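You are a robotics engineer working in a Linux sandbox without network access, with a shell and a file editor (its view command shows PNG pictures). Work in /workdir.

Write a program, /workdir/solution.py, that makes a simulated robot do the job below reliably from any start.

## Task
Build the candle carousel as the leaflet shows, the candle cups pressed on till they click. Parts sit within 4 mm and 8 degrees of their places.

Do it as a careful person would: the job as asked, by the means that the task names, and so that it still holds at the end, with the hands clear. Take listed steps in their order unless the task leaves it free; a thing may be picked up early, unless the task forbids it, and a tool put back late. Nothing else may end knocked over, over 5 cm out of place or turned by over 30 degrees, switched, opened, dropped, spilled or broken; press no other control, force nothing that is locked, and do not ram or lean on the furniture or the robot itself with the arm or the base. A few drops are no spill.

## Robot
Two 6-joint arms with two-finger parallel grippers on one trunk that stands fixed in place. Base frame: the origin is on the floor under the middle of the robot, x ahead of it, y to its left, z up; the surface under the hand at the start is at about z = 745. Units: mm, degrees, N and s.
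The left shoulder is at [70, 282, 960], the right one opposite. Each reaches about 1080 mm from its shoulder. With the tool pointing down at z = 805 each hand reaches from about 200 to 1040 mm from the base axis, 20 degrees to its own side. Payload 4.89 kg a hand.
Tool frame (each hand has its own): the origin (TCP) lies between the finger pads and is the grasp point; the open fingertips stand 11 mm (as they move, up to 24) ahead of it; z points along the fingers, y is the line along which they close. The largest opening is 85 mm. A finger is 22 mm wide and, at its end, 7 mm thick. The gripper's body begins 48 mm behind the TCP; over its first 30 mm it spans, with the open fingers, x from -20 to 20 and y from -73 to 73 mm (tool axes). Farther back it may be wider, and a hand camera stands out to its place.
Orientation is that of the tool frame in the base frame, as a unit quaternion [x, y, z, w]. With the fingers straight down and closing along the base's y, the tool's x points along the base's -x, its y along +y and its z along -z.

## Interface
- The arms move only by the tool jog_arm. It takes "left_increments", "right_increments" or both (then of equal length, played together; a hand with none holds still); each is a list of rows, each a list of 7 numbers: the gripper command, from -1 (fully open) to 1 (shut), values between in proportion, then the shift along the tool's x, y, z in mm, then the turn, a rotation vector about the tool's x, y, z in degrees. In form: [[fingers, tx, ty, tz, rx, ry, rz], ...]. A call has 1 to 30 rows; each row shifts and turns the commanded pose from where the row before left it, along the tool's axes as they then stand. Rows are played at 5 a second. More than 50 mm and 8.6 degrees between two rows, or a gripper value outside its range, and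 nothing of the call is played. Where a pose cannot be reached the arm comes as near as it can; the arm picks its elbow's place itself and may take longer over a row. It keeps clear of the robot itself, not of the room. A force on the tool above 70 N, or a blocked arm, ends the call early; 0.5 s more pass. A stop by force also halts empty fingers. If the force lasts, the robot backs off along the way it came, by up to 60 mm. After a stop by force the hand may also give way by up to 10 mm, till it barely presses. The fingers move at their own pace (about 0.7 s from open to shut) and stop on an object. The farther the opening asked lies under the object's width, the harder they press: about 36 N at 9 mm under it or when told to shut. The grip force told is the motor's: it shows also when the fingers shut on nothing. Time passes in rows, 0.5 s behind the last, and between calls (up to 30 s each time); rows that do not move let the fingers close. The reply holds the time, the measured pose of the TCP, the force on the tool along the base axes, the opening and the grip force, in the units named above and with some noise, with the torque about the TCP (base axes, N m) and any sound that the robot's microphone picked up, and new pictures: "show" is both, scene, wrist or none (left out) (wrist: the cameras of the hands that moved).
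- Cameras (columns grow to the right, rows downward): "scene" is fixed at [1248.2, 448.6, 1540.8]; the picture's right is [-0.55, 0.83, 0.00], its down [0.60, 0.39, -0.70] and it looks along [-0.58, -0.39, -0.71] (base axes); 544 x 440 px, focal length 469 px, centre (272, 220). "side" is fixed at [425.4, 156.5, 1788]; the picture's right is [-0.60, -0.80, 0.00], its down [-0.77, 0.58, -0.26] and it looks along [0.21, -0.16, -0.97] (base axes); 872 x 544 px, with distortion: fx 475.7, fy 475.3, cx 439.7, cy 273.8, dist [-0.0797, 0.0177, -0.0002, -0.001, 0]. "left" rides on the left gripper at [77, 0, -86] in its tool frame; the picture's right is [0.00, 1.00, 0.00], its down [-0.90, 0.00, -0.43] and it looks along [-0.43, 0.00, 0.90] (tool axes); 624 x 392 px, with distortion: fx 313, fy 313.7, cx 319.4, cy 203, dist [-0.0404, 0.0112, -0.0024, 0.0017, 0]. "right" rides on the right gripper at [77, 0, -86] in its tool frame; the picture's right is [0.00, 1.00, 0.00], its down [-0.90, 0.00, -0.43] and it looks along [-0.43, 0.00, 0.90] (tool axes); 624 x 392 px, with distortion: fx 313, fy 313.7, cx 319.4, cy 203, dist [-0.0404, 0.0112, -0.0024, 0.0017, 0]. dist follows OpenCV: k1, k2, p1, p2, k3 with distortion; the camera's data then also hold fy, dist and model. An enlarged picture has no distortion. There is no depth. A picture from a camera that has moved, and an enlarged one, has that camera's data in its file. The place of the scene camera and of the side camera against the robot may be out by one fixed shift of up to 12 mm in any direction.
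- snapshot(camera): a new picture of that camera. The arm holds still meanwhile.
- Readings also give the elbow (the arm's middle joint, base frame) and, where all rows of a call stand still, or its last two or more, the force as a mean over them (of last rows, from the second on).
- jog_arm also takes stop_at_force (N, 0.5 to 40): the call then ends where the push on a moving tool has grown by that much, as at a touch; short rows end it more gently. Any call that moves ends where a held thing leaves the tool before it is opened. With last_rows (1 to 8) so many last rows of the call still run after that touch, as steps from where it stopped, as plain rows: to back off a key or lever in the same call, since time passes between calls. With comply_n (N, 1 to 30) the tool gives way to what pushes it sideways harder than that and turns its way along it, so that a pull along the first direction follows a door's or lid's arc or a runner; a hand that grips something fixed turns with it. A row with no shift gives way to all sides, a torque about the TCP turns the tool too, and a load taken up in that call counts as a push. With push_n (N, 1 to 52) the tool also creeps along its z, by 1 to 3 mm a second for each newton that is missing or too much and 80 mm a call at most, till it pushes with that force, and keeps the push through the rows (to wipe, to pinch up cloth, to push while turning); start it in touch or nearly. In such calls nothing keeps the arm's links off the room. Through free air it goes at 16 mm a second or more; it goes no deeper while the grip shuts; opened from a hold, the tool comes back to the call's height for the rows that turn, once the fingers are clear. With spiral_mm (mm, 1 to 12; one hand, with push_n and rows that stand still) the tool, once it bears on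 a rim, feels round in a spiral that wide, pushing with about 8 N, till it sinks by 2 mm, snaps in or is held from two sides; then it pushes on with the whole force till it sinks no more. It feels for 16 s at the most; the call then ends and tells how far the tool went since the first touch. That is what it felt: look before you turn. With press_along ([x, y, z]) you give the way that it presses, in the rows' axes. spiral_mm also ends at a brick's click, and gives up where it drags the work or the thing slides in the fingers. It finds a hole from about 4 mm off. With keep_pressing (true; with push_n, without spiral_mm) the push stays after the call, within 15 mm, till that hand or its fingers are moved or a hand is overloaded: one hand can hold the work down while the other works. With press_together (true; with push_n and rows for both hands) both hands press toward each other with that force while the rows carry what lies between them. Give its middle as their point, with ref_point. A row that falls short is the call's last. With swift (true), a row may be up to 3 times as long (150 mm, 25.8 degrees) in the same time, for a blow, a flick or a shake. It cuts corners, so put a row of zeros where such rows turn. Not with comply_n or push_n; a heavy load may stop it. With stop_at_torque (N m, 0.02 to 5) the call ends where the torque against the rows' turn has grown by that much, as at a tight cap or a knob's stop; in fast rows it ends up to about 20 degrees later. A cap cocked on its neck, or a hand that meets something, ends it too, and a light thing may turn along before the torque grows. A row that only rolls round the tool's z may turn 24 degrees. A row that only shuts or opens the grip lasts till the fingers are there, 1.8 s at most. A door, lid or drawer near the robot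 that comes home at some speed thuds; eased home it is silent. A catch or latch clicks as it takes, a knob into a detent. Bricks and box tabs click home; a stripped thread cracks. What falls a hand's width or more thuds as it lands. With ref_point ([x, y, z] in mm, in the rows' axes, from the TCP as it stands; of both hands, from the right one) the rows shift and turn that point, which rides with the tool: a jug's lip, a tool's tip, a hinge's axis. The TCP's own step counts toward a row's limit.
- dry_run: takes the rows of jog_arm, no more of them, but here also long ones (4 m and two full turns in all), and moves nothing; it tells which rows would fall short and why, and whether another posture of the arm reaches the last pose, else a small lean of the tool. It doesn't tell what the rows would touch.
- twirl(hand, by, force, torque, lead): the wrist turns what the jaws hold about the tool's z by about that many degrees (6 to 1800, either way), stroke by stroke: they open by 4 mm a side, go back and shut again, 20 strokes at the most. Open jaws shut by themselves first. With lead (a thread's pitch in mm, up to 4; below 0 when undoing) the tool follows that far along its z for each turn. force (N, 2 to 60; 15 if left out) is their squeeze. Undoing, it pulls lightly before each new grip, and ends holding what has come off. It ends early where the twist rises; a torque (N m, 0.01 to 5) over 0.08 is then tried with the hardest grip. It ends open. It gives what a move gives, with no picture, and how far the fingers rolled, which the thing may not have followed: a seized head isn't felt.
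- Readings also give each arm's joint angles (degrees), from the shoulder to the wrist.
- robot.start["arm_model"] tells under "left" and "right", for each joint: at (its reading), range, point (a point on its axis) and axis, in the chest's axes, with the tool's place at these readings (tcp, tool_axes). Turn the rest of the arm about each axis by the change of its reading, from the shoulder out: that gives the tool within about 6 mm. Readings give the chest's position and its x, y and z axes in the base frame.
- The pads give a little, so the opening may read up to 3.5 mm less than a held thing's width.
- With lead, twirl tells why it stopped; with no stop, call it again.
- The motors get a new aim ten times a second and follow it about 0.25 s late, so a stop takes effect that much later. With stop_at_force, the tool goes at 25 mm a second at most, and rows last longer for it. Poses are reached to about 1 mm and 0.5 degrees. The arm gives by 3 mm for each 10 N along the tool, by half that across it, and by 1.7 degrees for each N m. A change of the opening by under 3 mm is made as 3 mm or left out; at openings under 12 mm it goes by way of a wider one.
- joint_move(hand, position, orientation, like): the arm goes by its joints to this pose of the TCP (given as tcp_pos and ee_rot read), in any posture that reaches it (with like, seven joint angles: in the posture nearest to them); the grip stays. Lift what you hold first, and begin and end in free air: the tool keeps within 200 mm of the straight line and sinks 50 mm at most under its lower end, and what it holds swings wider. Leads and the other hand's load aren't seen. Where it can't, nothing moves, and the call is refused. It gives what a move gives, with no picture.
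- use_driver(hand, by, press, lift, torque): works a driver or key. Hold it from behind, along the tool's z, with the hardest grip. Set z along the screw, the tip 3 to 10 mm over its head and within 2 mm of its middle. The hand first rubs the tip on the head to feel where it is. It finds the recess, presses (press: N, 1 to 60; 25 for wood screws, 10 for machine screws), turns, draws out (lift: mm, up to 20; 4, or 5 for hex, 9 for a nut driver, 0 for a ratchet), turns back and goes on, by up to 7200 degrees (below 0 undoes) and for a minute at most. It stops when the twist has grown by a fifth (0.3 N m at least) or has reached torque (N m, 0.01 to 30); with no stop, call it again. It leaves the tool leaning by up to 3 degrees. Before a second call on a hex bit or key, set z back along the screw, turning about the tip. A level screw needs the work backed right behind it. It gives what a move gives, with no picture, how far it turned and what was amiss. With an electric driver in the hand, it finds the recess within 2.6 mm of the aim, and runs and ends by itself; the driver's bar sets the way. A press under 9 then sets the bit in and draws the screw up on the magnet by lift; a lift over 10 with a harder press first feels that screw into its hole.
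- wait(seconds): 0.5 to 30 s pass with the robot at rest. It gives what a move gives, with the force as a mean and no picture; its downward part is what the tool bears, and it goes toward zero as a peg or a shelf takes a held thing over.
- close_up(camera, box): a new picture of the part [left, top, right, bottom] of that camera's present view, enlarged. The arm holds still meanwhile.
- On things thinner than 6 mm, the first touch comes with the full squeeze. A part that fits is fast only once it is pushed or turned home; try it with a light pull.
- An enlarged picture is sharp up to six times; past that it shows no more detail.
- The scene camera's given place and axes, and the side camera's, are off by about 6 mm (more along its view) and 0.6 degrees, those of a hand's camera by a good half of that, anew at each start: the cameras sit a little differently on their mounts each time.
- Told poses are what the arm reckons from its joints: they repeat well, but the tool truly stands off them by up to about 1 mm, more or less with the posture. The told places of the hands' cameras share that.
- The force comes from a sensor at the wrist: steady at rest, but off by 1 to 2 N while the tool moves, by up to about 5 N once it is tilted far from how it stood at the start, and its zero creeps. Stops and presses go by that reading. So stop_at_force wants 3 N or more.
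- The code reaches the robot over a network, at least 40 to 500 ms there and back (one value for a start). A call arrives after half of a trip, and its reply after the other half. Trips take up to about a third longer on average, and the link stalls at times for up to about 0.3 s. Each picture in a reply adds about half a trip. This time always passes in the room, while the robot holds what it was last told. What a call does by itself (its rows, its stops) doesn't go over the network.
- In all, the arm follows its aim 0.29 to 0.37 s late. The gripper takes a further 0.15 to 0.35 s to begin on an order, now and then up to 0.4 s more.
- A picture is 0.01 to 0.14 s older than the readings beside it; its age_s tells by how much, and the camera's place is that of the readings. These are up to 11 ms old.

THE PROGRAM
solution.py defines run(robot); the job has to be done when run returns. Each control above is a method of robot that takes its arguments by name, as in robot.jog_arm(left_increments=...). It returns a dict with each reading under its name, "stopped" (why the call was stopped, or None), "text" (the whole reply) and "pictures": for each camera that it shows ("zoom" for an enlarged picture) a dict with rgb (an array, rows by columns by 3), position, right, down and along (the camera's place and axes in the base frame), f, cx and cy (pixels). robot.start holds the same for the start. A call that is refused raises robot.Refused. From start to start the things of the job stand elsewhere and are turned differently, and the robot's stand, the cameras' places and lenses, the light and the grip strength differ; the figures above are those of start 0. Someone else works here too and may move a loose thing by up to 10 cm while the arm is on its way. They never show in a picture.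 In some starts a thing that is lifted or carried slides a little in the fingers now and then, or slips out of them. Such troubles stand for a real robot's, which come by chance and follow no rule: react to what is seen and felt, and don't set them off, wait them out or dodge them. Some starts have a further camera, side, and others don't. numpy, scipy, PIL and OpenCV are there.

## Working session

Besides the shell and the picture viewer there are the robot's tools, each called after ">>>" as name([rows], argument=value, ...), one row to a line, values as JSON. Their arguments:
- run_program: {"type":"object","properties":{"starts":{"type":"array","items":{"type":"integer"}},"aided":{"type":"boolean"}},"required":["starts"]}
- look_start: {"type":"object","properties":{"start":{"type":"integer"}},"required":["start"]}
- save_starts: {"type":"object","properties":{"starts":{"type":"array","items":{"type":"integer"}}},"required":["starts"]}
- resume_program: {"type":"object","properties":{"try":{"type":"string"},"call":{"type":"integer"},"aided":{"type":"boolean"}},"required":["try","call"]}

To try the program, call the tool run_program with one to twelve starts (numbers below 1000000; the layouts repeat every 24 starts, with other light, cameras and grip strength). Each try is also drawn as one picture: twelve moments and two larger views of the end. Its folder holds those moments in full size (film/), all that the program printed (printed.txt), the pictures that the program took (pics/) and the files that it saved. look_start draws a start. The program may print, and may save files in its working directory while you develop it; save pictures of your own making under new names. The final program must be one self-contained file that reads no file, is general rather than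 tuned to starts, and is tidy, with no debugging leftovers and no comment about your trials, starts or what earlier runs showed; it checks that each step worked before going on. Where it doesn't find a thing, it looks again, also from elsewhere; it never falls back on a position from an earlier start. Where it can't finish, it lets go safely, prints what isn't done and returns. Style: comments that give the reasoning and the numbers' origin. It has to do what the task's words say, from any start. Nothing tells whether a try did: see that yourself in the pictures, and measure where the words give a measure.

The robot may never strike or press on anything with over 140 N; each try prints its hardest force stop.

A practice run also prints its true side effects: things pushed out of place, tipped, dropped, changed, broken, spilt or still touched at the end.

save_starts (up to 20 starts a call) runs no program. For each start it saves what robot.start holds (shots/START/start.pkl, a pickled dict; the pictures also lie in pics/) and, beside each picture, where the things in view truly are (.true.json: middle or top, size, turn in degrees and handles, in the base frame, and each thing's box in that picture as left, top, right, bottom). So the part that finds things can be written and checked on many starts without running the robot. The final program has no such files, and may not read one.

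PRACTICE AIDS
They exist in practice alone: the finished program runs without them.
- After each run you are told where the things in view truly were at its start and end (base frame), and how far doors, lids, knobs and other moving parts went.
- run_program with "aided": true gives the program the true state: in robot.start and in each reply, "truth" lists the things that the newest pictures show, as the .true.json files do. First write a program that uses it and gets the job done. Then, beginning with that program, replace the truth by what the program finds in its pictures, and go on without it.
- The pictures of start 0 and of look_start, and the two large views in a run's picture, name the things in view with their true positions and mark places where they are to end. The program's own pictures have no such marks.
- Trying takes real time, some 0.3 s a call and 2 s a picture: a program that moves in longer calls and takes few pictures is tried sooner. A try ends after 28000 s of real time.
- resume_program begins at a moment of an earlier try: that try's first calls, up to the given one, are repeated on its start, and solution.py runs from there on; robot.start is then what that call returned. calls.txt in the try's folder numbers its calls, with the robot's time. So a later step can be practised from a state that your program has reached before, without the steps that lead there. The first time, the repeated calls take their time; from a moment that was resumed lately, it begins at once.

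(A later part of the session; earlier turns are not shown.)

```bash
cd /workdir && awk '$1>=1050 && $1<=1160' runs/022_start237/log.txt | cut -c1-250; echo; awk '$1>=170 && $1<=300' runs/022_start237/log.txt | cut -c1-220 | grep -v "go True\|creep"; echo == 230; awk '($1>=985 && $1<=1040)||($1>=1205 && $1<=1260)' runs/022_start230/log.txt | cut -c1-220; echo == 224;  awk '($1>=415 && $1<=480)' runs/022_start224/log.txt | cut -c1-220
```

```text
 1052  110   follow hub True [ 0.2 -0.3  0.   2.9 -0.2 -0.2] yaw -30 
 1052  110   sits vane True [-0.1  0.1  0.4][-1.   2.8 -0.2]
 1052  110   verified vane[812 -76 908]t2
 1052  110  > fetch vane d098 call 636
 1060  110   review d099 3 gone [] new [] moved [] missing {}
 1060  110   NO PLAN vane[747 263 764]t66 2 0.1s
 1060  112   plan vane[747 263 764]t66 left ROUGH close [-0.6 -0.5 -0.6] dir [-0.3  0.9 -0.4] cost 5.4 tip [-6.6  2.2 11.9] w 23.3 36 tilts 13 45 target 51 of 288 0.5s
 1070  112   creep 6 True off [-0.1 -0.8  0.3  0.1 -0.  -0.2] F [-1.2  1.4 -0.4] w 36.5
 1076  112   hold [-1.7  1.3  6.2 -4.3 -4.2  0. ] sup 0.91 w 11.2 d100
 1076  112  > put_down d101 call 649
 1085  112      TEXT heard: thud / stopped in row 4 (left hand): the held thing left the tool; the commanded pose is now the measured one
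 1085  112   !! Setback a vane has slipped out of the fingers
 1085  112  > recover a vane has slipped out of the fingers
 1085  112   > inspect 
 1088  112       TEXT heard: thud
 1093  113    follow base True [-0.2 -0.7 -0.  -0.  -0.  -0.2] yaw -0 
 1093  113    follow spindle True [ 0.6  0.7  0.1 -0.1  0.6 -0. ] yaw -0 
 1093  113    sits spindle True [0.2 0.4 0. ][-0.4  1.1 -0. ]
 1093  117    follow turntable True [-0.8 -0.4 -0.2 -0.1  1.6 -0.1] yaw 58 
 1093  118    sits turntable True [-0.6  0.8  0.7][ -0.5   2.8 109.8]
 1093  118    sits tree True [ 0.  -0.7 -0. ][-0.6  1.  -0. ]
 1093  119    sits tree True [0.4 0.6 1.1][ 1.8 -1.9 -0. ]
 1093  119    sits tree True [ 0.  -0.8  0.4][-1.7  0.1 -3.5]
 1093  119    sits candle False [-2.   0.4 -2.9][2.1 4.  0.1]
 1104  120    follow cup True [ 0.5  0.5 -0.  -0.   0.   0. ] yaw 0 
 1104  120    sits candle True [-0.7  0.9 -0.3][1.3 1.  0.6]
 1104  120    verified candle[884 -12 812]t0
 1104  120    sits candle True [0.1 0.2 0.1][0.1 0.  6.3]
 1104  121    sits candle True [-0.  -0.3  0.5][-0.7 -0.3 -9.9]
 1104  123    follow hub True [-2.1 -0.4 -0.1 -0.  -0.2  0.1] yaw -30 
 1104  124    sits hub True [ 0.4  1.3 -0.2][  0.3   2.7 -60.4]
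 1104  124    sits vane True [-0.3  0.   0.2][ 0.1  3.4 -0. ]
 1104  125    sits vane True [-0.3 -0.   0.2][-0.5  3.4 -0.1]
 1104  125    sits vane True [-0.3 -0.3  0.4][-0.4  3.5 -0. ]
 1104  126    sits vane True [-0.2  0.3  0.3][-0.2  2.8 -0.4]
 1104  126   > scan [667.8 -79.4 889.2] 130
 1121  126    review d102 3 gone [] new [] moved [('finial[ 912 -203  770]t9', [2.0, -1.0, -1.0, -2.0, -5.0, 0.0])] missing {'vane': 1}
 1121  126  > fetch vane d103 call 670
 1131  126   review d104 3 gone [] new [] moved [] missing {'vane': 1}
 1131  127   NO PLAN vane[882 378 761]t28 2 0.1s
 1131  128   plan vane[882 378 761]t28 left ROUGH close [0.1 0.8 0.6] dir [ 0.3  0.5 -0.8] cost 4.6 tip [1.3 2.1 4.4] w 18.7 32 tilts 13 13 target 52 of 288 0.3s
 1139  128   creep 6 True off [ 0.6  0.2  0.1 -0.2  0.1  0. ] F [-1.6  1.1 -1.3] w 32.0
 1144  128   hold [ 0.9  0.1  0.9 -0.1  0.2  0.1] sup 0.62 w 11.2 d105
 1144  128  > put_down d106 call 684
 1152  128   hold [ -2.2  -0.    1.8   0.2 -10.3   0.1] sup 0.99 w 11.2 d107
 1152  128  > put_down d108 call 687
 1159  128   hold [ 0.  -0.1  0.   0.   0.1  0.2] sup 1.00 w 11.2 d109

  179   27   review d003 3 gone [] new [] moved [] missing {}
  179   28   plan cup[835 164 765]t0 left  close [-0.  1. -0.] dir [ 0.3  0.  -1. ] cost 2.3 tip [1.8 0.  8.6] w 21.0 34 tilts 15 15 target 0 of 3 1.2s
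  192   29      TEXT stopped in row 7 (left hand): the held thing left the tool; the commanded pose is now the measured one
  192   29   !! Setback a cup has slipped out of the fingers
  192   29  > recover a cup has slipped out of the fingers
  192   29   > scan [834.5 168.  816.9] 130
  198   30    review d004 3 gone [] new ['cup[834 163 765]t1'] moved [] missing {}
  198   30  > fetch cup d005 call 108
  204   30   review d006 3 gone [] new [] moved [] missing {}
  204   30   plan cup[897 195 765]t0 left  close [-0.  1. -0.] dir [ 0.3  0.  -1. ] cost 2.3 tip [1.8 0.  8.6] w 21.0 34 tilts 15 15 target 0 of 3 0.5s
  217   31   hold [ 0.1  0.2  0.2 -0.1  0.3  0. ] sup 0.97 w 20.8 d007
  217   31  > insert left d008 call 121
  222   31   follow base True [-0.  -0.3  0.   0.   0.  -0. ] yaw 0 
  226   31   hold [-0.1 -0.   0.3 -0.   0.2  0. ] sup 0.97 w 20.8 d009
  226   31   follow base True [ 0.3  0.2  0.   0.  -0.   0.2] yaw -0 
  234   31   go False off [-0.   0.3  8.3] F [-3.1  1.9 14.6] w 20.5
  235   31      TEXT heard: snap
  242   31  > fetch cup d010 call 138
  247   31   review d011 3 gone [] new [] moved [] missing {}
  247   33   plan cup[835 164 765]t0 left  close [-0.  1. -0.] dir [-0.  0. -1.] cost 2.1 tip [-0.   0.   7.5] w 21.0 34 tilts 0 0 target 0 of 2 1.3s
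  260   33      TEXT stopped in row 8 (left hand): the held thing left the tool; the commanded pose is now the measured one
  260   33   !! Setback a cup has slipped out of the fingers
  260   33  > recover a cup has slipped out of the fingers
  260   33   > scan [834.3 163.9 820.4] 130
  267   34    review d012 3 gone [] new ['cup[835 163 764]t1'] moved [('candle[656  54 785]t1', [-0.0, -1.0, -0.0, -0.0, 0.0, 6.0])] missing {}
  267   34  > fetch cup d013 call 156
  273   34   review d014 3 gone [] new [] moved [] missing {}
  273   35   plan cup[835 164 765]t0 left  close [-0.  1. -0.] dir [-0.  0. -1.] cost 2.1 tip [-0.   0.   7.5] w 21.0 34 tilts 0 0 target 0 of 2 1.4s
  287   36   hold [ 0.6  0.2  0.5  0.2  0.1 -0. ] sup 0.98 w 20.8 d015
  287   36  > insert left d016 call 169
  294   36   follow base True [-0.8 -0.3 -0.  -0.   0.  -0.3] yaw -0 
  299   36   hold [-0.1  0.1  0.1 -0.1 -0.   0. ] sup 0.95 w 20.8 d017
  299   36   follow base True [ 0.2  0.1  0.   0.   0.  -0.2] yaw -0 
== 230
  986   90   review d077 3 gone [] new [] moved [] missing {}
  986   90   plan vane[ 799 -391  761]t28 right  close [-0.  1. -0.] dir [-0.3  0.  -1. ] cost 3.4 tip [-3.   0.   9.9] w 11.1 24 tilts 36 17 target 4 of 5 0.2s
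  999   90   creep 6 True off [-0.2 -0.2 -1.  -0.2  0.1  0.1] F [2.2 0.3 1.8] w 24.4
 1005   90   hold [-0.1 -0.3  0.2  0.1 -0.2  0.3] sup 0.88 w 11.3 d078
 1005   90  > insert right d079 call 532
 1007   90      TEXT stopped in row 5 (right hand): the held thing left the tool; the commanded pose is now the measured one
 1007   90   !! Setback a vane has slipped out of the fingers
 1007   90  > recover a vane has slipped out of the fingers
 1007   90   > scan [ 790.5 -363.9  874.1] 130
 1016   92    review d080 3 gone [] new ['vane[ 831 -342  761]t32'] moved [] missing {}
 1016   92  > fetch vane d081 call 539
 1024   93   review d082 3 gone [] new [] moved [] missing {}
 1024   93   plan vane[ 831 -342  760]t28 right  close [-0.  1. -0.] dir [-0.3  0.  -1. ] cost 3.4 tip [-3.   0.   9.9] w 11.1 18 tilts 36 17 target 4 of 5 0.5s
 1036   93   creep 6 True off [-0.3  0.3 -0.3  0.1 -0.2 -0.2] F [1.8 0.5 1.5] w 17.9
 1211  118   review d097 3 gone [] new [] moved [] missing {}
 1211  118   NO PLAN vane[813 145 762]t50 2 0.2s
 1211  121   plan vane[813 145 762]t50 left ROUGH close [0.9 0.2 0.3] dir [ 0.2  0.4 -0.9] cost 6.5 tip [ 0.5 -0.6  9.6] w 18.8 32 tilts 27 4 target 3 of 288 1.2s
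 1222  121   creep 6 True off [-0.   0.   0.  -0.2 -0.2 -0.1] F [ 0.4 -0.6  1. ] w 31.5
 1228  121   hold [-1.7  0.3 -0.6 -0.3 -2.2  0.4] sup 0.84 w 15.2 d098
 1228  121  > put_down d099 call 643
 1233  123      TEXT stopped in row 8 (left hand): the held thing left the tool; the commanded pose is now the measured one
 1233  123   !! Setback a vane has slipped out of the fingers
 1233  123  > recover a vane has slipped out of the fingers
 1233  123   > scan [ 658.3 -104.6  859.3] 130
 1244  125    review d100 3 gone [] new ['vane[ 654 -110  759]t20'] moved [] missing {}
 1244  125  > fetch vane d101 call 651
 1253  125   review d102 3 gone [] new [] moved [] missing {}
 1253  125   plan vane[ 653 -110  758]t18 right  close [-0.  1. -0.] dir [-0.  0. -1.] cost 2.6 tip [0.  0.  7.5] w 11.1 24 tilts 18 2 target 0 of 2 0.3s
== 224
  423   38   review d023 3 gone [] new [] moved [] missing {}
  423   42   plan turntable[668 214 766]t0 left  close [0.5 0.9 0. ] dir [ 0.4 -0.2 -0.9] cost 2.2 tip [ 6.8 -3.9 12.5] w 18.0 31 tilts 30 31 target 0 of 1 2.0s
  435   42   creep 6 True off [-0.1  0.2 -0.  -0.1  0.3  0.2] F [-1.1  0.1 -2.2] w 30.8
  439   42      TEXT stopped in row 6 (left hand): the held thing left the tool; the commanded pose is now the measured one
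  439   42   !! Setback a turntable has slipped out of the fingers
  439   42  > recover a turntable has slipped out of the fingers
  439   42   > scan [664.3 215.5 812.6] 130
  446   46    review d024 3 gone [] new ['turntable[668 214 766]t1'] moved [] missing {}
  446   46  > fetch turntable d025 call 230
  458   47   review d026 3 gone [] new [] moved [] missing {}
  458   49   plan turntable[668 214 766]t0 left  close [0.5 0.9 0. ] dir [ 0.4 -0.2 -0.9] cost 2.2 tip [ 6.8 -3.9 12.5] w 18.0 31 tilts 30 31 target 0 of 1 1.9s
  469   49   creep 6 True off [ 0.4 -0.1  0.3 -0.1  0.   0.3] F [-0.5  0.2 -1.9] w 30.8
  475   49   hold [ 0.6  0.4  0.1 -1.9  0.  -3.4] sup 0.83 w 16.8 d027
  475   49  > insert left d028 call 243
```

```bash
cd /workdir && ls runs/022_start227 | grep -v "^d[0-9]" ; ls runs/022_start227/film | head -20; ls runs/022_start227/pics | wc -l; du -sh runs; df -h /workdir | tail -1; cat shots/0/pics/*scene*.true.json 2>/dev/null | head -c 1500; ls start0 start0/pics
```

```text
calls.txt
film
film.png
log.txt
pics
printed.txt
solution.py
start.pkl
00_0s.png
01_43s.png
02_104s.png
03_151s.png
04_265s.png
05_366s.png
06_567s.png
07_784s.png
08_968s.png
09_1134s.png
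10_1401s.png
11_1630s.png
536
3.7G	runs
/dev/vda        252G  5.4G   76G   7% /
{"time_s": 0.0, "things": [{"name": "chime candle", "centre": [674.0, 168.0, 782.0], "size": [14.0, 14.0, 56.0], "yaw": 9.0, "tilt": 0, "foot_top_z": [754.0, 810.0], "box": [305, 243, 313, 264]}, {"name": "chime candle", "centre": [900.0, 334.0, 782.0], "size": [14.0, 14.0, 56.0], "yaw": -55.0, "tilt": 0, "foot_top_z": [754.0, 810.0], "box": [323, 372, 333, 392]}, {"name": "chime candle", "centre": [683.0, 40.0, 782.0], "size": [14.0, 14.0, 56.0], "yaw": -28.0, "tilt": 0, "foot_top_z": [754.0, 810.0], "box": [253, 221, 260, 243]}, {"name": "spindle", "centre": [766.0, -144.0, 824.0], "size": [16.0, 16.0, 140.0], "yaw": -90.0, "tilt": 1, "foot_top_z": [754.0, 894.0], "box": [157, 185, 171, 226]}, {"name": "turntable", "centre": [714.0, 368.0, 766.0], "size": [94.0, 94.0, 24.0], "yaw": 1.0, "tilt": 0, "foot_top_z": [754.0, 778.0], "box": [364, 298, 414, 341]}, {"name": "fir tree", "centre": [811.0, -132.0, 778.0], "size": [22.0, 22.0, 49.0], "yaw": 150.0, "tilt": 0, "foot_top_z": [754.0, 803.0], "box": [153, 230, 164, 248]}, {"name": "fir tree", "centre": [885.0, -389.0, 778.0], "size": [22.0, 22.0, 49.0], "yaw": 55.0, "tilt": 0, "foot_top_z": [754.0, 803.0], "box": [47, 205, 60, 223]}, {"name": "fir tree", "centre": [796.0, -387.0, 778.0], "size": [22.0, 22.0, 49.0], "yaw": -24.0, "tilt": 0, "foot_top_z": [754.0, 803.0], "box": [79, 184, 90, 201]}, {"name": "fan hub", "centre": [648.0, -320.0, 770.0], "size": [92.0, 92.0, 32.0], "yaw": 89.0, "tilt": 0, "foot_top_z": [754.0, 78start0:
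pics

start0/pics:
000_left.json
000_left.png
000_right.json
000_right.png
000_scene.json
000_scene.png
000_side.json
000_side.png
```

```bash
cd /workdir && python3 -c "
import cv2,numpy as np
ims=[cv2.imread('runs/022_start%d/film.png'%s) for s in (227,229)]
print(ims[0].shape)
cv2.imwrite('tmp/a.png',np.hstack([cv2.resize(i[720:920,170:360],None,fx=4,fy=4,interpolation=cv2.INTER_CUBIC) for i in ims]))"; grep -E "sits (hub|finial|spindle)" runs/022_start*/log.txt | awk '{k=$1 $5; a[k]=$0} END{for(k in a) print a[k]}' | sort | cut -c10-140
```

```text
(1000, 1280, 3)
start218/log.txt: 1432  146   sits spindle True [-0.8  0.1  0. ][ 0.6  1.6 -0. ]
start218/log.txt: 1432  157   sits hub True [ 0.3 -0.3 -0. ][  0.1   0.5 -58.1]
start218/log.txt: 1432  160   sits finial True [-0.   0.7 -0.1][ 2.2 -0.1 -3.8]
start219/log.txt: 1188  148   sits spindle True [ 0.1 -1.4  0. ][-1.7  1.  -0. ]
start219/log.txt: 1188  159   sits hub True [ 0.7 -0.1  0.1][  0.7   0.7 -59.1]
start219/log.txt: 1188  162   sits finial True [ 0.3  0.8 -0.2][ 1.  -0.4 -6.4]
start223/log.txt: 1218  146   sits spindle True [1.4 2.3 0. ][ 1.9  0.3 -0. ]
start223/log.txt: 1230  158   sits hub True [-0.1 -0.7 -0.2][  0.5   0.1 -60.7]
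start223/log.txt: 1230  161   sits finial True [ 0.   0.6 -0.2][ 1.  -0.7  5.9]
start224/log.txt: 1351  154   sits spindle True [0.7 2.6 0.1][ 2.7  0.  -0. ]
start224/log.txt: 1364  166   sits hub True [-0.2 -1.1 -0.1][ 0.5  0.8 -1.1]
start224/log.txt: 1364  169   sits finial True [ 0.7  0.7 -0.1][ 1.1 -1.3  7.3]
start226/log.txt: 1345  152   sits spindle True [-0.2  1.7  0.1][ 2.1  0.8 -0. ]
start226/log.txt: 1359  165   sits hub True [-0.  -0.9 -0. ][  0.4   1.  -58. ]
start226/log.txt: 1359  168   sits finial True [ 0.4  0.7 -0.2][ 2.  -0.7 -6.2]
start227/log.txt: 1610  165   sits spindle True [ 1.4 -1.2  0. ][-0.7 -0.1  0. ]
start227/log.txt: 1610  176   sits hub True [ 0.7 -0.3 -0.1][ 0.8  0.8 -0.5]
start227/log.txt: 1610  179   sits finial True [ 0.7  0.6 -0.2][ 1.  -1.  -5.5]
start228/log.txt: 1301  148   sits spindle True [0.1 1.6 0. ][0.  0.8 0. ]
start228/log.txt: 1301  158   sits hub True [ 0.4 -0.5 -0.2][  0.9   0.1 121.4]
start228/log.txt: 1301  161   sits finial True [-0.4 -0.5 -0.2][0.1 1.1 3. ]
start229/log.txt: 1247  146   sits spindle True [-0.6  1.2  0. ][1.6 1.4 0.1]
start229/log.txt: 1247  157   sits hub True [ 1.3 -0.6 -0.7][  0.2   1.3 -61.9]
start229/log.txt: 1247  160   sits finial True [ 0.5  0.5 -0.3][ 1.  -0.2 -1.8]
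start230/log.txt: 1566  176   sits spindle True [-1.1  0.6  0. ][ 0.3  1.6 -0. ]
start230/log.txt: 1566  188   sits hub True [ 0.6 -0.9 -0.4][ 0.4  0.8 -1.2]
start230/log.txt: 1566  191   sits finial True [ 1.  -0.6 -0.4][-2.  -1.5  5.1]
start237/log.txt: 1093  113    sits spindle True [0.2 0.4 0. ][-0.4  1.1 -0. ]
start237/log.txt: 1104  124    sits hub True [ 0.4  1.3 -0.2][  0.3   2.7 -60.4]
```

View /workdir/tmp/a.png

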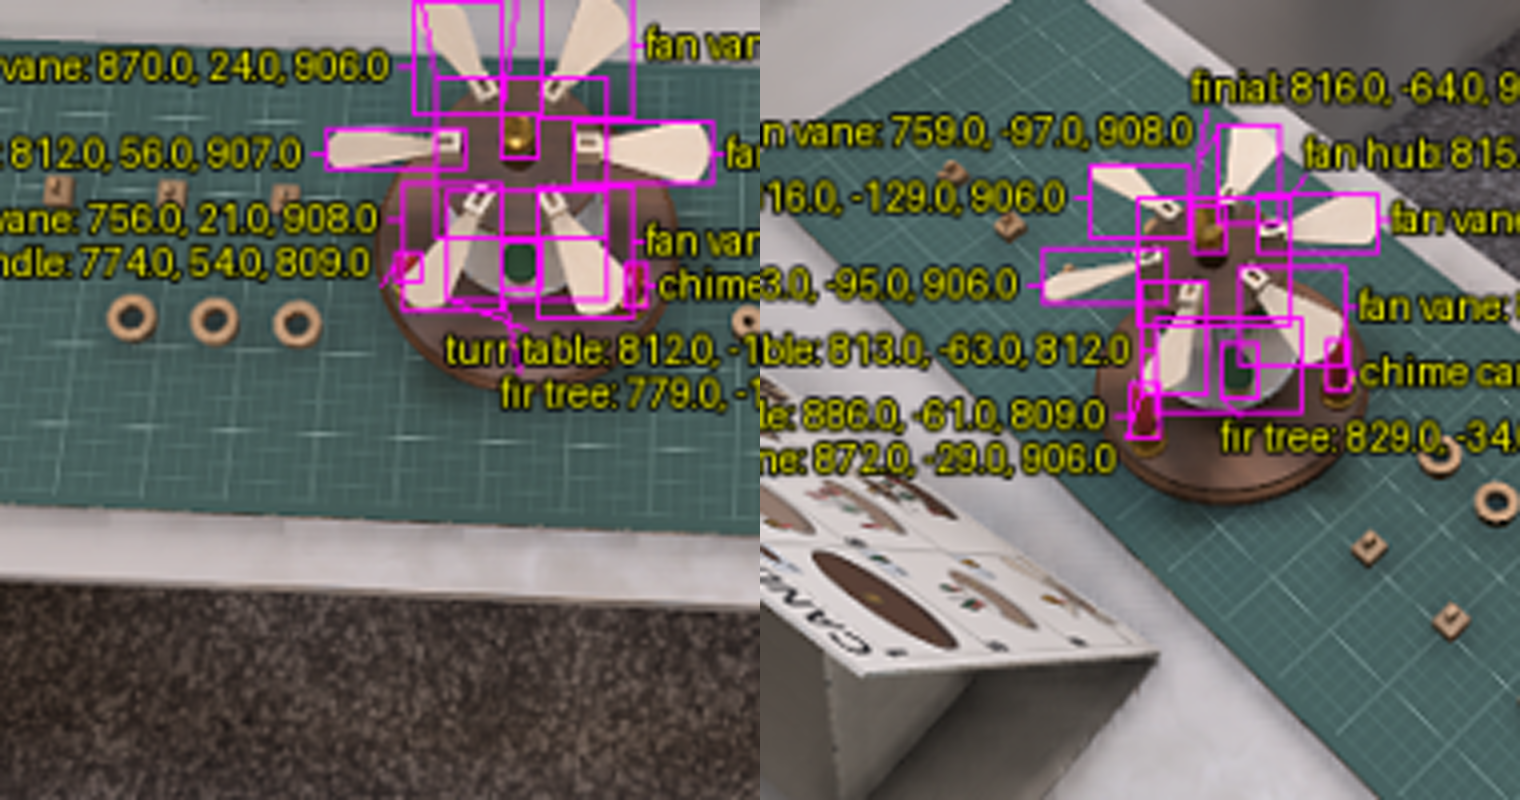

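```bash
cd /workdir && wc -l src/* && cat src/a_base.py src/e_arm.py
```

```text
    96 src/a_base.py
   157 src/b_shapes.py
   109 src/c_parts.py
   182 src/d_vision.py
   226 src/e_arm.py
   227 src/f_room.py
   104 src/g_layout.py
   239 src/h_find.py
   283 src/i_plan.py
   316 src/j_bench.py
   306 src/k_job.py
  2245 total
import functools
import itertools

import cv2
import numpy as np
from numpy.linalg import inv
from scipy.spatial import ConvexHull
from scipy.spatial.transform import Rotation

X, Y, Z = np.eye(3)


# ---------------------------------------------------------------------------------------------
# Poses: 4 x 4 matrices, in mm. Angles are in degrees unless a comment says otherwise.
# ---------------------------------------------------------------------------------------------

def norm(v):
    return np.sqrt(np.sum(np.square(v), -1))


def unit(v):
    v = np.asarray(v, float)
    return v / np.maximum(norm(v), 1e-9)[..., None]


def pose(rot=np.eye(3), at=(0, 0, 0)):
    t = np.eye(4)
    t[:3, :3], t[:3, 3] = rot, at
    return t


def shift(v):
    return pose(at=v)


def turn(axis, angle):
    """The pose that turns about an axis through the origin."""
    return pose(cv2.Rodrigues(unit(axis) * np.radians(angle))[0])


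def move(t, points):
    return np.asarray(points, float) @ t[:3, :3].T + t[:3, 3]


def move_each(poses, points):
    """The points as each of a stack of poses moves them."""
    return points @ poses[:, :3, :3].transpose(0, 2, 1) + poses[:, None, :3, 3]


def turn_about(point, axis, angle):
    return shift(point) @ turn(axis, angle) @ shift(-np.asarray(point, float))


def rotvec(rot):
    """Rotation vector, in radians."""
    return Rotation.from_matrix(rot[..., :3, :3]).as_rotvec()


def angle_between(a, b):
    return np.degrees(np.arccos(np.clip(np.sum(unit(a) * unit(b), -1), -1, 1)))


def swing(a, b):
    """The smallest turn that takes direction a to direction b."""
    axis = np.cross(a, b)
    if norm(axis) < 1e-9:
        axis = np.cross(a, X if abs(unit(a)[0]) < 0.9 else Y)
    return turn(axis, angle_between(a, b))


def heading(v):
    return np.degrees(np.arctan2(v[..., 1], v[..., 0]))


def wrap(angle, period=360.0):
    return (angle + period / 2) % period - period / 2


def ring(radius, angle, z=0.0):
    a = np.radians(angle)
    return np.stack(np.broadcast_arrays(radius * np.cos(a), radius * np.sin(a), z), -1).astype(float)


def skew(v):
    return np.cross(np.eye(3), v)


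def nudged(t, step, pivot):
    """Pose t, shifted by step[:3] and turned by step[3:] (radians) about a pivot."""
    rot = cv2.Rodrigues(np.asarray(step[3:], float))[0]
    return pose(rot @ t[:3, :3], rot @ (t[:3, 3] - pivot) + pivot + step[:3])


def offset(t, ref, point=(0, 0, 0)):
    """How far pose t stands off ref: the shift of one of its points, then the turn in radians."""
    return np.r_[move(t, point) - move(ref, point), rotvec(t[:3, :3] @ ref[:3, :3].T)]


# ---------------------------------------------------------------------------------------------
# One arm with its gripper and camera.
# ---------------------------------------------------------------------------------------------

BALL = 45.0  # the radius of the balls that stand for the arm's links


class Kinematics:
    """One arm's joint angles for tool poses, in closed form, from the robot's own arm model.

    The arm swings about an upright axis; shoulder, elbow and first wrist joint work in one
    upright plane; the last two wrist axes cross in the wrist's centre. Only the posture that the
    arm starts in (elbow up, wrist not flipped) is used.
    """

    def __init__(self, model, chest):
        joints = [0, 1, 3, 4, 5, 6]
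        self.at = np.array(model["at"])[joints]
        self.limits = np.array(model["range"])[joints]
        p = move(chest, np.array(model["point"])[joints])
        a = np.array(model["axis"])[joints] @ chest[:3, :3].T
        tool = chest @ pose(np.array(model["tool_axes"]).T, model["tcp"])
        wrist = p[5] + np.dot(p[4] - p[5], a[5]) * a[5]
        self.shoulder = np.array([p[0, 0], p[0, 1], p[1, 2]])
        self.hand = norm(tool[:3, 3] - wrist)
        self.aside = np.dot(wrist - p[0], a[1])
        self.upper = norm(np.cross(p[2] - p[1], a[1]))
        self.fore = norm(np.cross(p[3] - p[2], a[1]))
        self.link = abs(np.dot(wrist - p[3], a[4]))
        self.signs = np.array([np.sign(a[0, 2]), 1, 1, 1, np.sign(np.dot(a[4], np.cross(a[1], Z))),
                               -np.sign(np.dot(a[5], tool[:3, 2]))])
        self.zero = np.zeros(6)
        self.zero = self.at - self.solve(tool[None])[0][0]

    def solve(self, tools):
        """Joint angles (nan where out of reach) and the centres of balls that cover forearm and wrist."""
        z, x = tools[:, :3, 2], tools[:, :3, 0]
        wrist = tools[:, :3, 3] - self.hand * z
        v = wrist - self.shoulder
        v[norm(v[:, :2]) < 260] = np.nan  # Nearer than this, the arm has to swing too fast to follow.
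        with np.errstate(invalid="ignore"):
            azimuth = heading(v) - np.degrees(np.arcsin(self.aside / norm(v[:, :2])))
            out, side = ring(1, azimuth), ring(1, azimuth + 90)
            link = unit(np.cross(z, side))
            joint = wrist - self.link * link
            r, h = np.sum((joint - self.shoulder) * out, 1), joint[:, 2] - self.shoulder[2]
            bend = np.arccos((r * r + h * h - self.upper ** 2 - self.fore ** 2) / (2 * self.upper * self.fore))
        lean = np.arctan2(r, h) - np.arctan2(self.fore * np.sin(bend), self.upper + self.fore * np.cos(bend))
        pitch = np.arctan2(link[:, 2], np.sum(link * out, 1))
        yaw = np.arcsin(np.clip(np.sum(z * side, 1), -1, 1))
        roll = np.arctan2(np.sum(np.cross(link, x) * z, 1), -np.sum(link * x, 1))
        q = np.column_stack([azimuth, np.degrees([lean, bend, lean + bend + pitch, yaw, roll]).T])
        q = q * self.signs + self.zero
        q[:, 5] = wrap(q[:, 5])
        # The forearm runs beside the wrist; the wrist's motor housing stands out to 187 mm on that side.
        outer = -np.sign(self.aside) * side
        elbow = self.shoulder + self.upper * (np.sin(lean)[:, None] * out + np.cos(lean)[:, None] * Z) + 8 * outer
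        housing = joint + (187 - BALL) * outer
        balls = [elbow + k * (housing - elbow) for k in np.linspace(0, 1, 7)]
        balls += [joint + 70 * outer, joint - 15 * link, wrist - 50 * link, wrist - 15 * z, wrist + 40 * z]
        return q, np.stack(balls, 1)

    def usable(self, q):
        """Inside the joints' ranges, with the elbow not quite stretched and the wrist not folded."""
        with np.errstate(invalid="ignore"):
            return (np.all((q > self.limits[:, 0] + 3) & (q < self.limits[:, 1] - 3), 1) & (q[:, 2] > 12)
                    & (q[:, 3] > 5) & (np.abs(q[:, 4] - 90) < 72))

    def glide(self, a, b):
        """A straight move in small steps, without a. The last joint turns evenly, so it stays in its range."""
        first, last = self.solve(np.array([a, b]))[0][:, 5]
        turning = abs(last - first) + angle_between(a[:3, 2], b[:3, 2])
        run = b[:3, 3] - a[:3, 3]
        count = int(np.ceil(max(norm(run) / 13, np.nan_to_num(turning) / 3.5, 1)))
        parts = np.arange(1, count + 1) / count
        path = np.array([pose((swing(a[:3, 2], a[:3, 2] + k * (b[:3, 2] - a[:3, 2])) @ a)[:3, :3], a[:3, 3] + k * run)
                         for k in parts])
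        rolls = self.signs[5] * (self.solve(path)[0][:, 5] - first - parts * (last - first))
        return [t @ turn(Z, roll) for t, roll in zip(path, np.nan_to_num(rolls))]


DOWN = pose(np.diag([-1.0, 1.0, -1.0]))  # fingers down, the camera on the robot's side
# The hand camera in the tool's frame, as the robot's description gives it.
CAMERA = pose(np.column_stack([Y, np.cross(unit([-0.431, 0, 0.902]), Y), unit([-0.431, 0, 0.902])]), [77, 0, -86])


def between(a, b, step=40.0, angle=8.0):
    """The poses of a straight, evenly turning move from a to b, without a."""
    spin = rotvec(b[:3, :3] @ a[:3, :3].T)
    run = b[:3, 3] - a[:3, 3]
    n = int(max(1, np.ceil(norm(run) / step), np.ceil(np.degrees(norm(spin)) / angle)))
    return [pose(cv2.Rodrigues(spin * k / n)[0] @ a[:3, :3], a[:3, 3] + run * k / n) for k in range(1, n + 1)]


def thinned(start, path):
    """As few of a path's poses as keep each row within 45 mm and 8.3 degrees (the robot allows 50 and 8.6)."""
    rows = [start]
    for here, ahead in zip(path, path[1:]):
        step = offset(ahead, rows[-1])
        if norm(step[:3]) > 45 or np.degrees(norm(step[3:])) > 8.3:
            rows += between(rows[-1], here, 45, 8.3)
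    return rows[1:] + between(rows[-1], path[-1], 45, 8.3)


def leaning(azimuth, tilt, yaw):
    """The tool pointing down, turned by `yaw` and then tipped by `tilt` toward a compass direction."""
    return turn(ring(1, azimuth - 90), tilt) @ turn(Z, yaw) @ DOWN


def zoom_box(camera, lens, points, margin=1.15):
    """The part of a camera's picture that holds these points; at least a sixth, which is still sharp."""
    q = move(inv(camera), points)
    uv = [lens["cx"], lens["cy"]] + lens["f"] * q[:, :2] / np.maximum(q[:, 2:], 1)
    size = np.array(lens["rgb"].shape[1::-1], float)
    low, high = np.clip(uv.min(0), 0, size), np.clip(uv.max(0), 0, size)
    half = size / 2 * np.clip(np.max(margin * (high - low) / size), 1 / 6, 1)
    middle = np.clip((low + high) / 2, half, size - half)
    return [int(round(v)) for v in (*(middle - half), *(middle + half))]


class Setback(Exception):
    """Something went otherwise than planned. near: where a part may have gone astray."""

    def __init__(self, text, near=None):
        super().__init__(text)
        self.near = near


class Arm:
    def __init__(self, robot, name):
        self.robot, self.name = robot, name
        start = robot.start
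        chest = pose(np.array(start["chest axes"]).T, start["chest position"])
        self.kin = Kinematics(start["arm_model"][name], chest)
        self.lens = start["pictures"][name]
        self.mount = np.eye(4)  # how the camera truly sits, against how it is told to
        self.bias = np.zeros(3)  # added to this arm's told places, so that both arms agree on where things are
        self.tint = np.zeros(3)
        self.read(start)
        self.aim, self.doubt = self.at, np.ones(2)
        self.asked = self.opening
        self.held = None  # the thing in the fingers, and its pose in the tool's frame
        self.grasp = None  # the grasp that it was taken with
        self.way_out = None  # while the hand is in among things: the pose in free air that it can go straight to

    def read(self, reply):
        def value(key):
            return np.array(reply[f"{self.name}_{key}"], float)
        self.at = pose(Rotation.from_quat(value("ee_rot")).as_matrix(), value("tcp_pos") + self.bias)
        self.force = value("force")
        self.opening = float(value("grip_width"))
        self.stopped = reply.get("stopped")
        self.text = reply.get("text", "")

    def jog(self, path, opening=None, **options):
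        """Plays a list of tool poses, one to a row. Tells whether the tool got to the end."""
        if opening is not None:
            self.asked = opening
        grip = float(np.clip(1 - self.asked / 42.5, -1, 1))
        for first in range(0, len(path), 30):
            poses = [self.aim, *path[first:first + 30]]
            steps = [inv(a) @ b for a, b in zip(poses, poses[1:])]
            rows = [[grip, *s[:3, 3].tolist(), *np.degrees(rotvec(s)).tolist()] for s in steps]
            self.read(self.robot.jog_arm(**{f"{self.name}_increments": rows}, **options))
            self.track(poses[0], poses[-1])
            if self.held and ("left the tool" in self.text or self.opening < self.grasp.narrowest):
                lost, self.held = self.held[0], None
                raise Setback(f"a {lost.kind} has slipped out of the fingers", self.at[:3, 3])
            if self.stopped or norm(offset(self.at, poses[-1])[:3]) > 8:
                return False
        return True

    def track(self, begun, sent):
        """Keeps the pose that the robot is commanded to, from which the next rows count.

        The arm settles up to 0.5 mm and 0.25 degrees off that pose, so each reading is only
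        averaged in. After a touch the robot keeps to the rows' line; after any other stop it starts
        anew from the measured pose.
        """
        run = sent[:3, 3] - begun[:3, 3]
        if self.stopped and "row's line" in self.text:
            sent = shift(np.dot(self.at[:3, 3] - sent[:3, 3], unit(run)) * unit(run)) @ sent
            self.doubt[1] += np.degrees(norm(offset(sent, begun)[3:])) ** 2  # The turn was cut short too.
        elif self.stopped or "out of reach" in self.text:
            self.aim, self.doubt = self.at, np.array([0.3, 0.3])
            return
        # Variances in units of a reading's own. A doubt about the axes grows into one about the place.
        self.doubt += [0.05 + self.doubt[1] * (norm(run) / 100) ** 2, 0.02]
        gain = self.doubt / (self.doubt + 1)
        self.aim, self.doubt = nudged(sent, offset(self.at, sent) * np.repeat(gain, 3), sent[:3, 3]), gain

    def go(self, goal, step=40.0, **options):
        return self.jog(between(self.aim, goal, step), **options)

    def creep(self, goal, force=8.0, step=5.0):
        """A slow move that ends at a touch. Tells whether the tool got to the goal."""
        return self.go(goal, step, stop_at_force=force)

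    def withdraw(self):
        """Leaves a tight place the way that was found to be free."""
        goal, self.way_out = self.way_out, None
        if goal is not None and not (self.creep(goal, 15) or self.creep(goal, 25)):
            self.way_out = goal
            raise Setback("the hand is caught on its way out")

    def grip(self, opening):
        """Opens or shuts the fingers and waits for them."""
        self.jog([self.aim] * 3, opening)

    def camera(self, tool):
        return tool @ CAMERA @ self.mount

    def look(self, points=None):
        """A picture of these points, or of all that the camera sees."""
        width, height = self.lens["rgb"].shape[1::-1]
        area = [0, 0, width, height] if points is None else zoom_box(self.camera(self.at), self.lens, points)
        picture = self.robot.close_up(camera=self.name, box=area)["pictures"]["zoom"]
        view = View({**picture, "position": picture["position"] + self.bias}, self.mount)
        view.tool = view.told @ inv(CAMERA)  # told with more digits than the tool's own reading
        view.tint = self.tint
        view.blockers = [(fingers(round(self.opening)), view.tool)]
        if self.held:
            view.blockers.append((self.held[0].shape, view.tool @ self.held[1]))
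        return view
```

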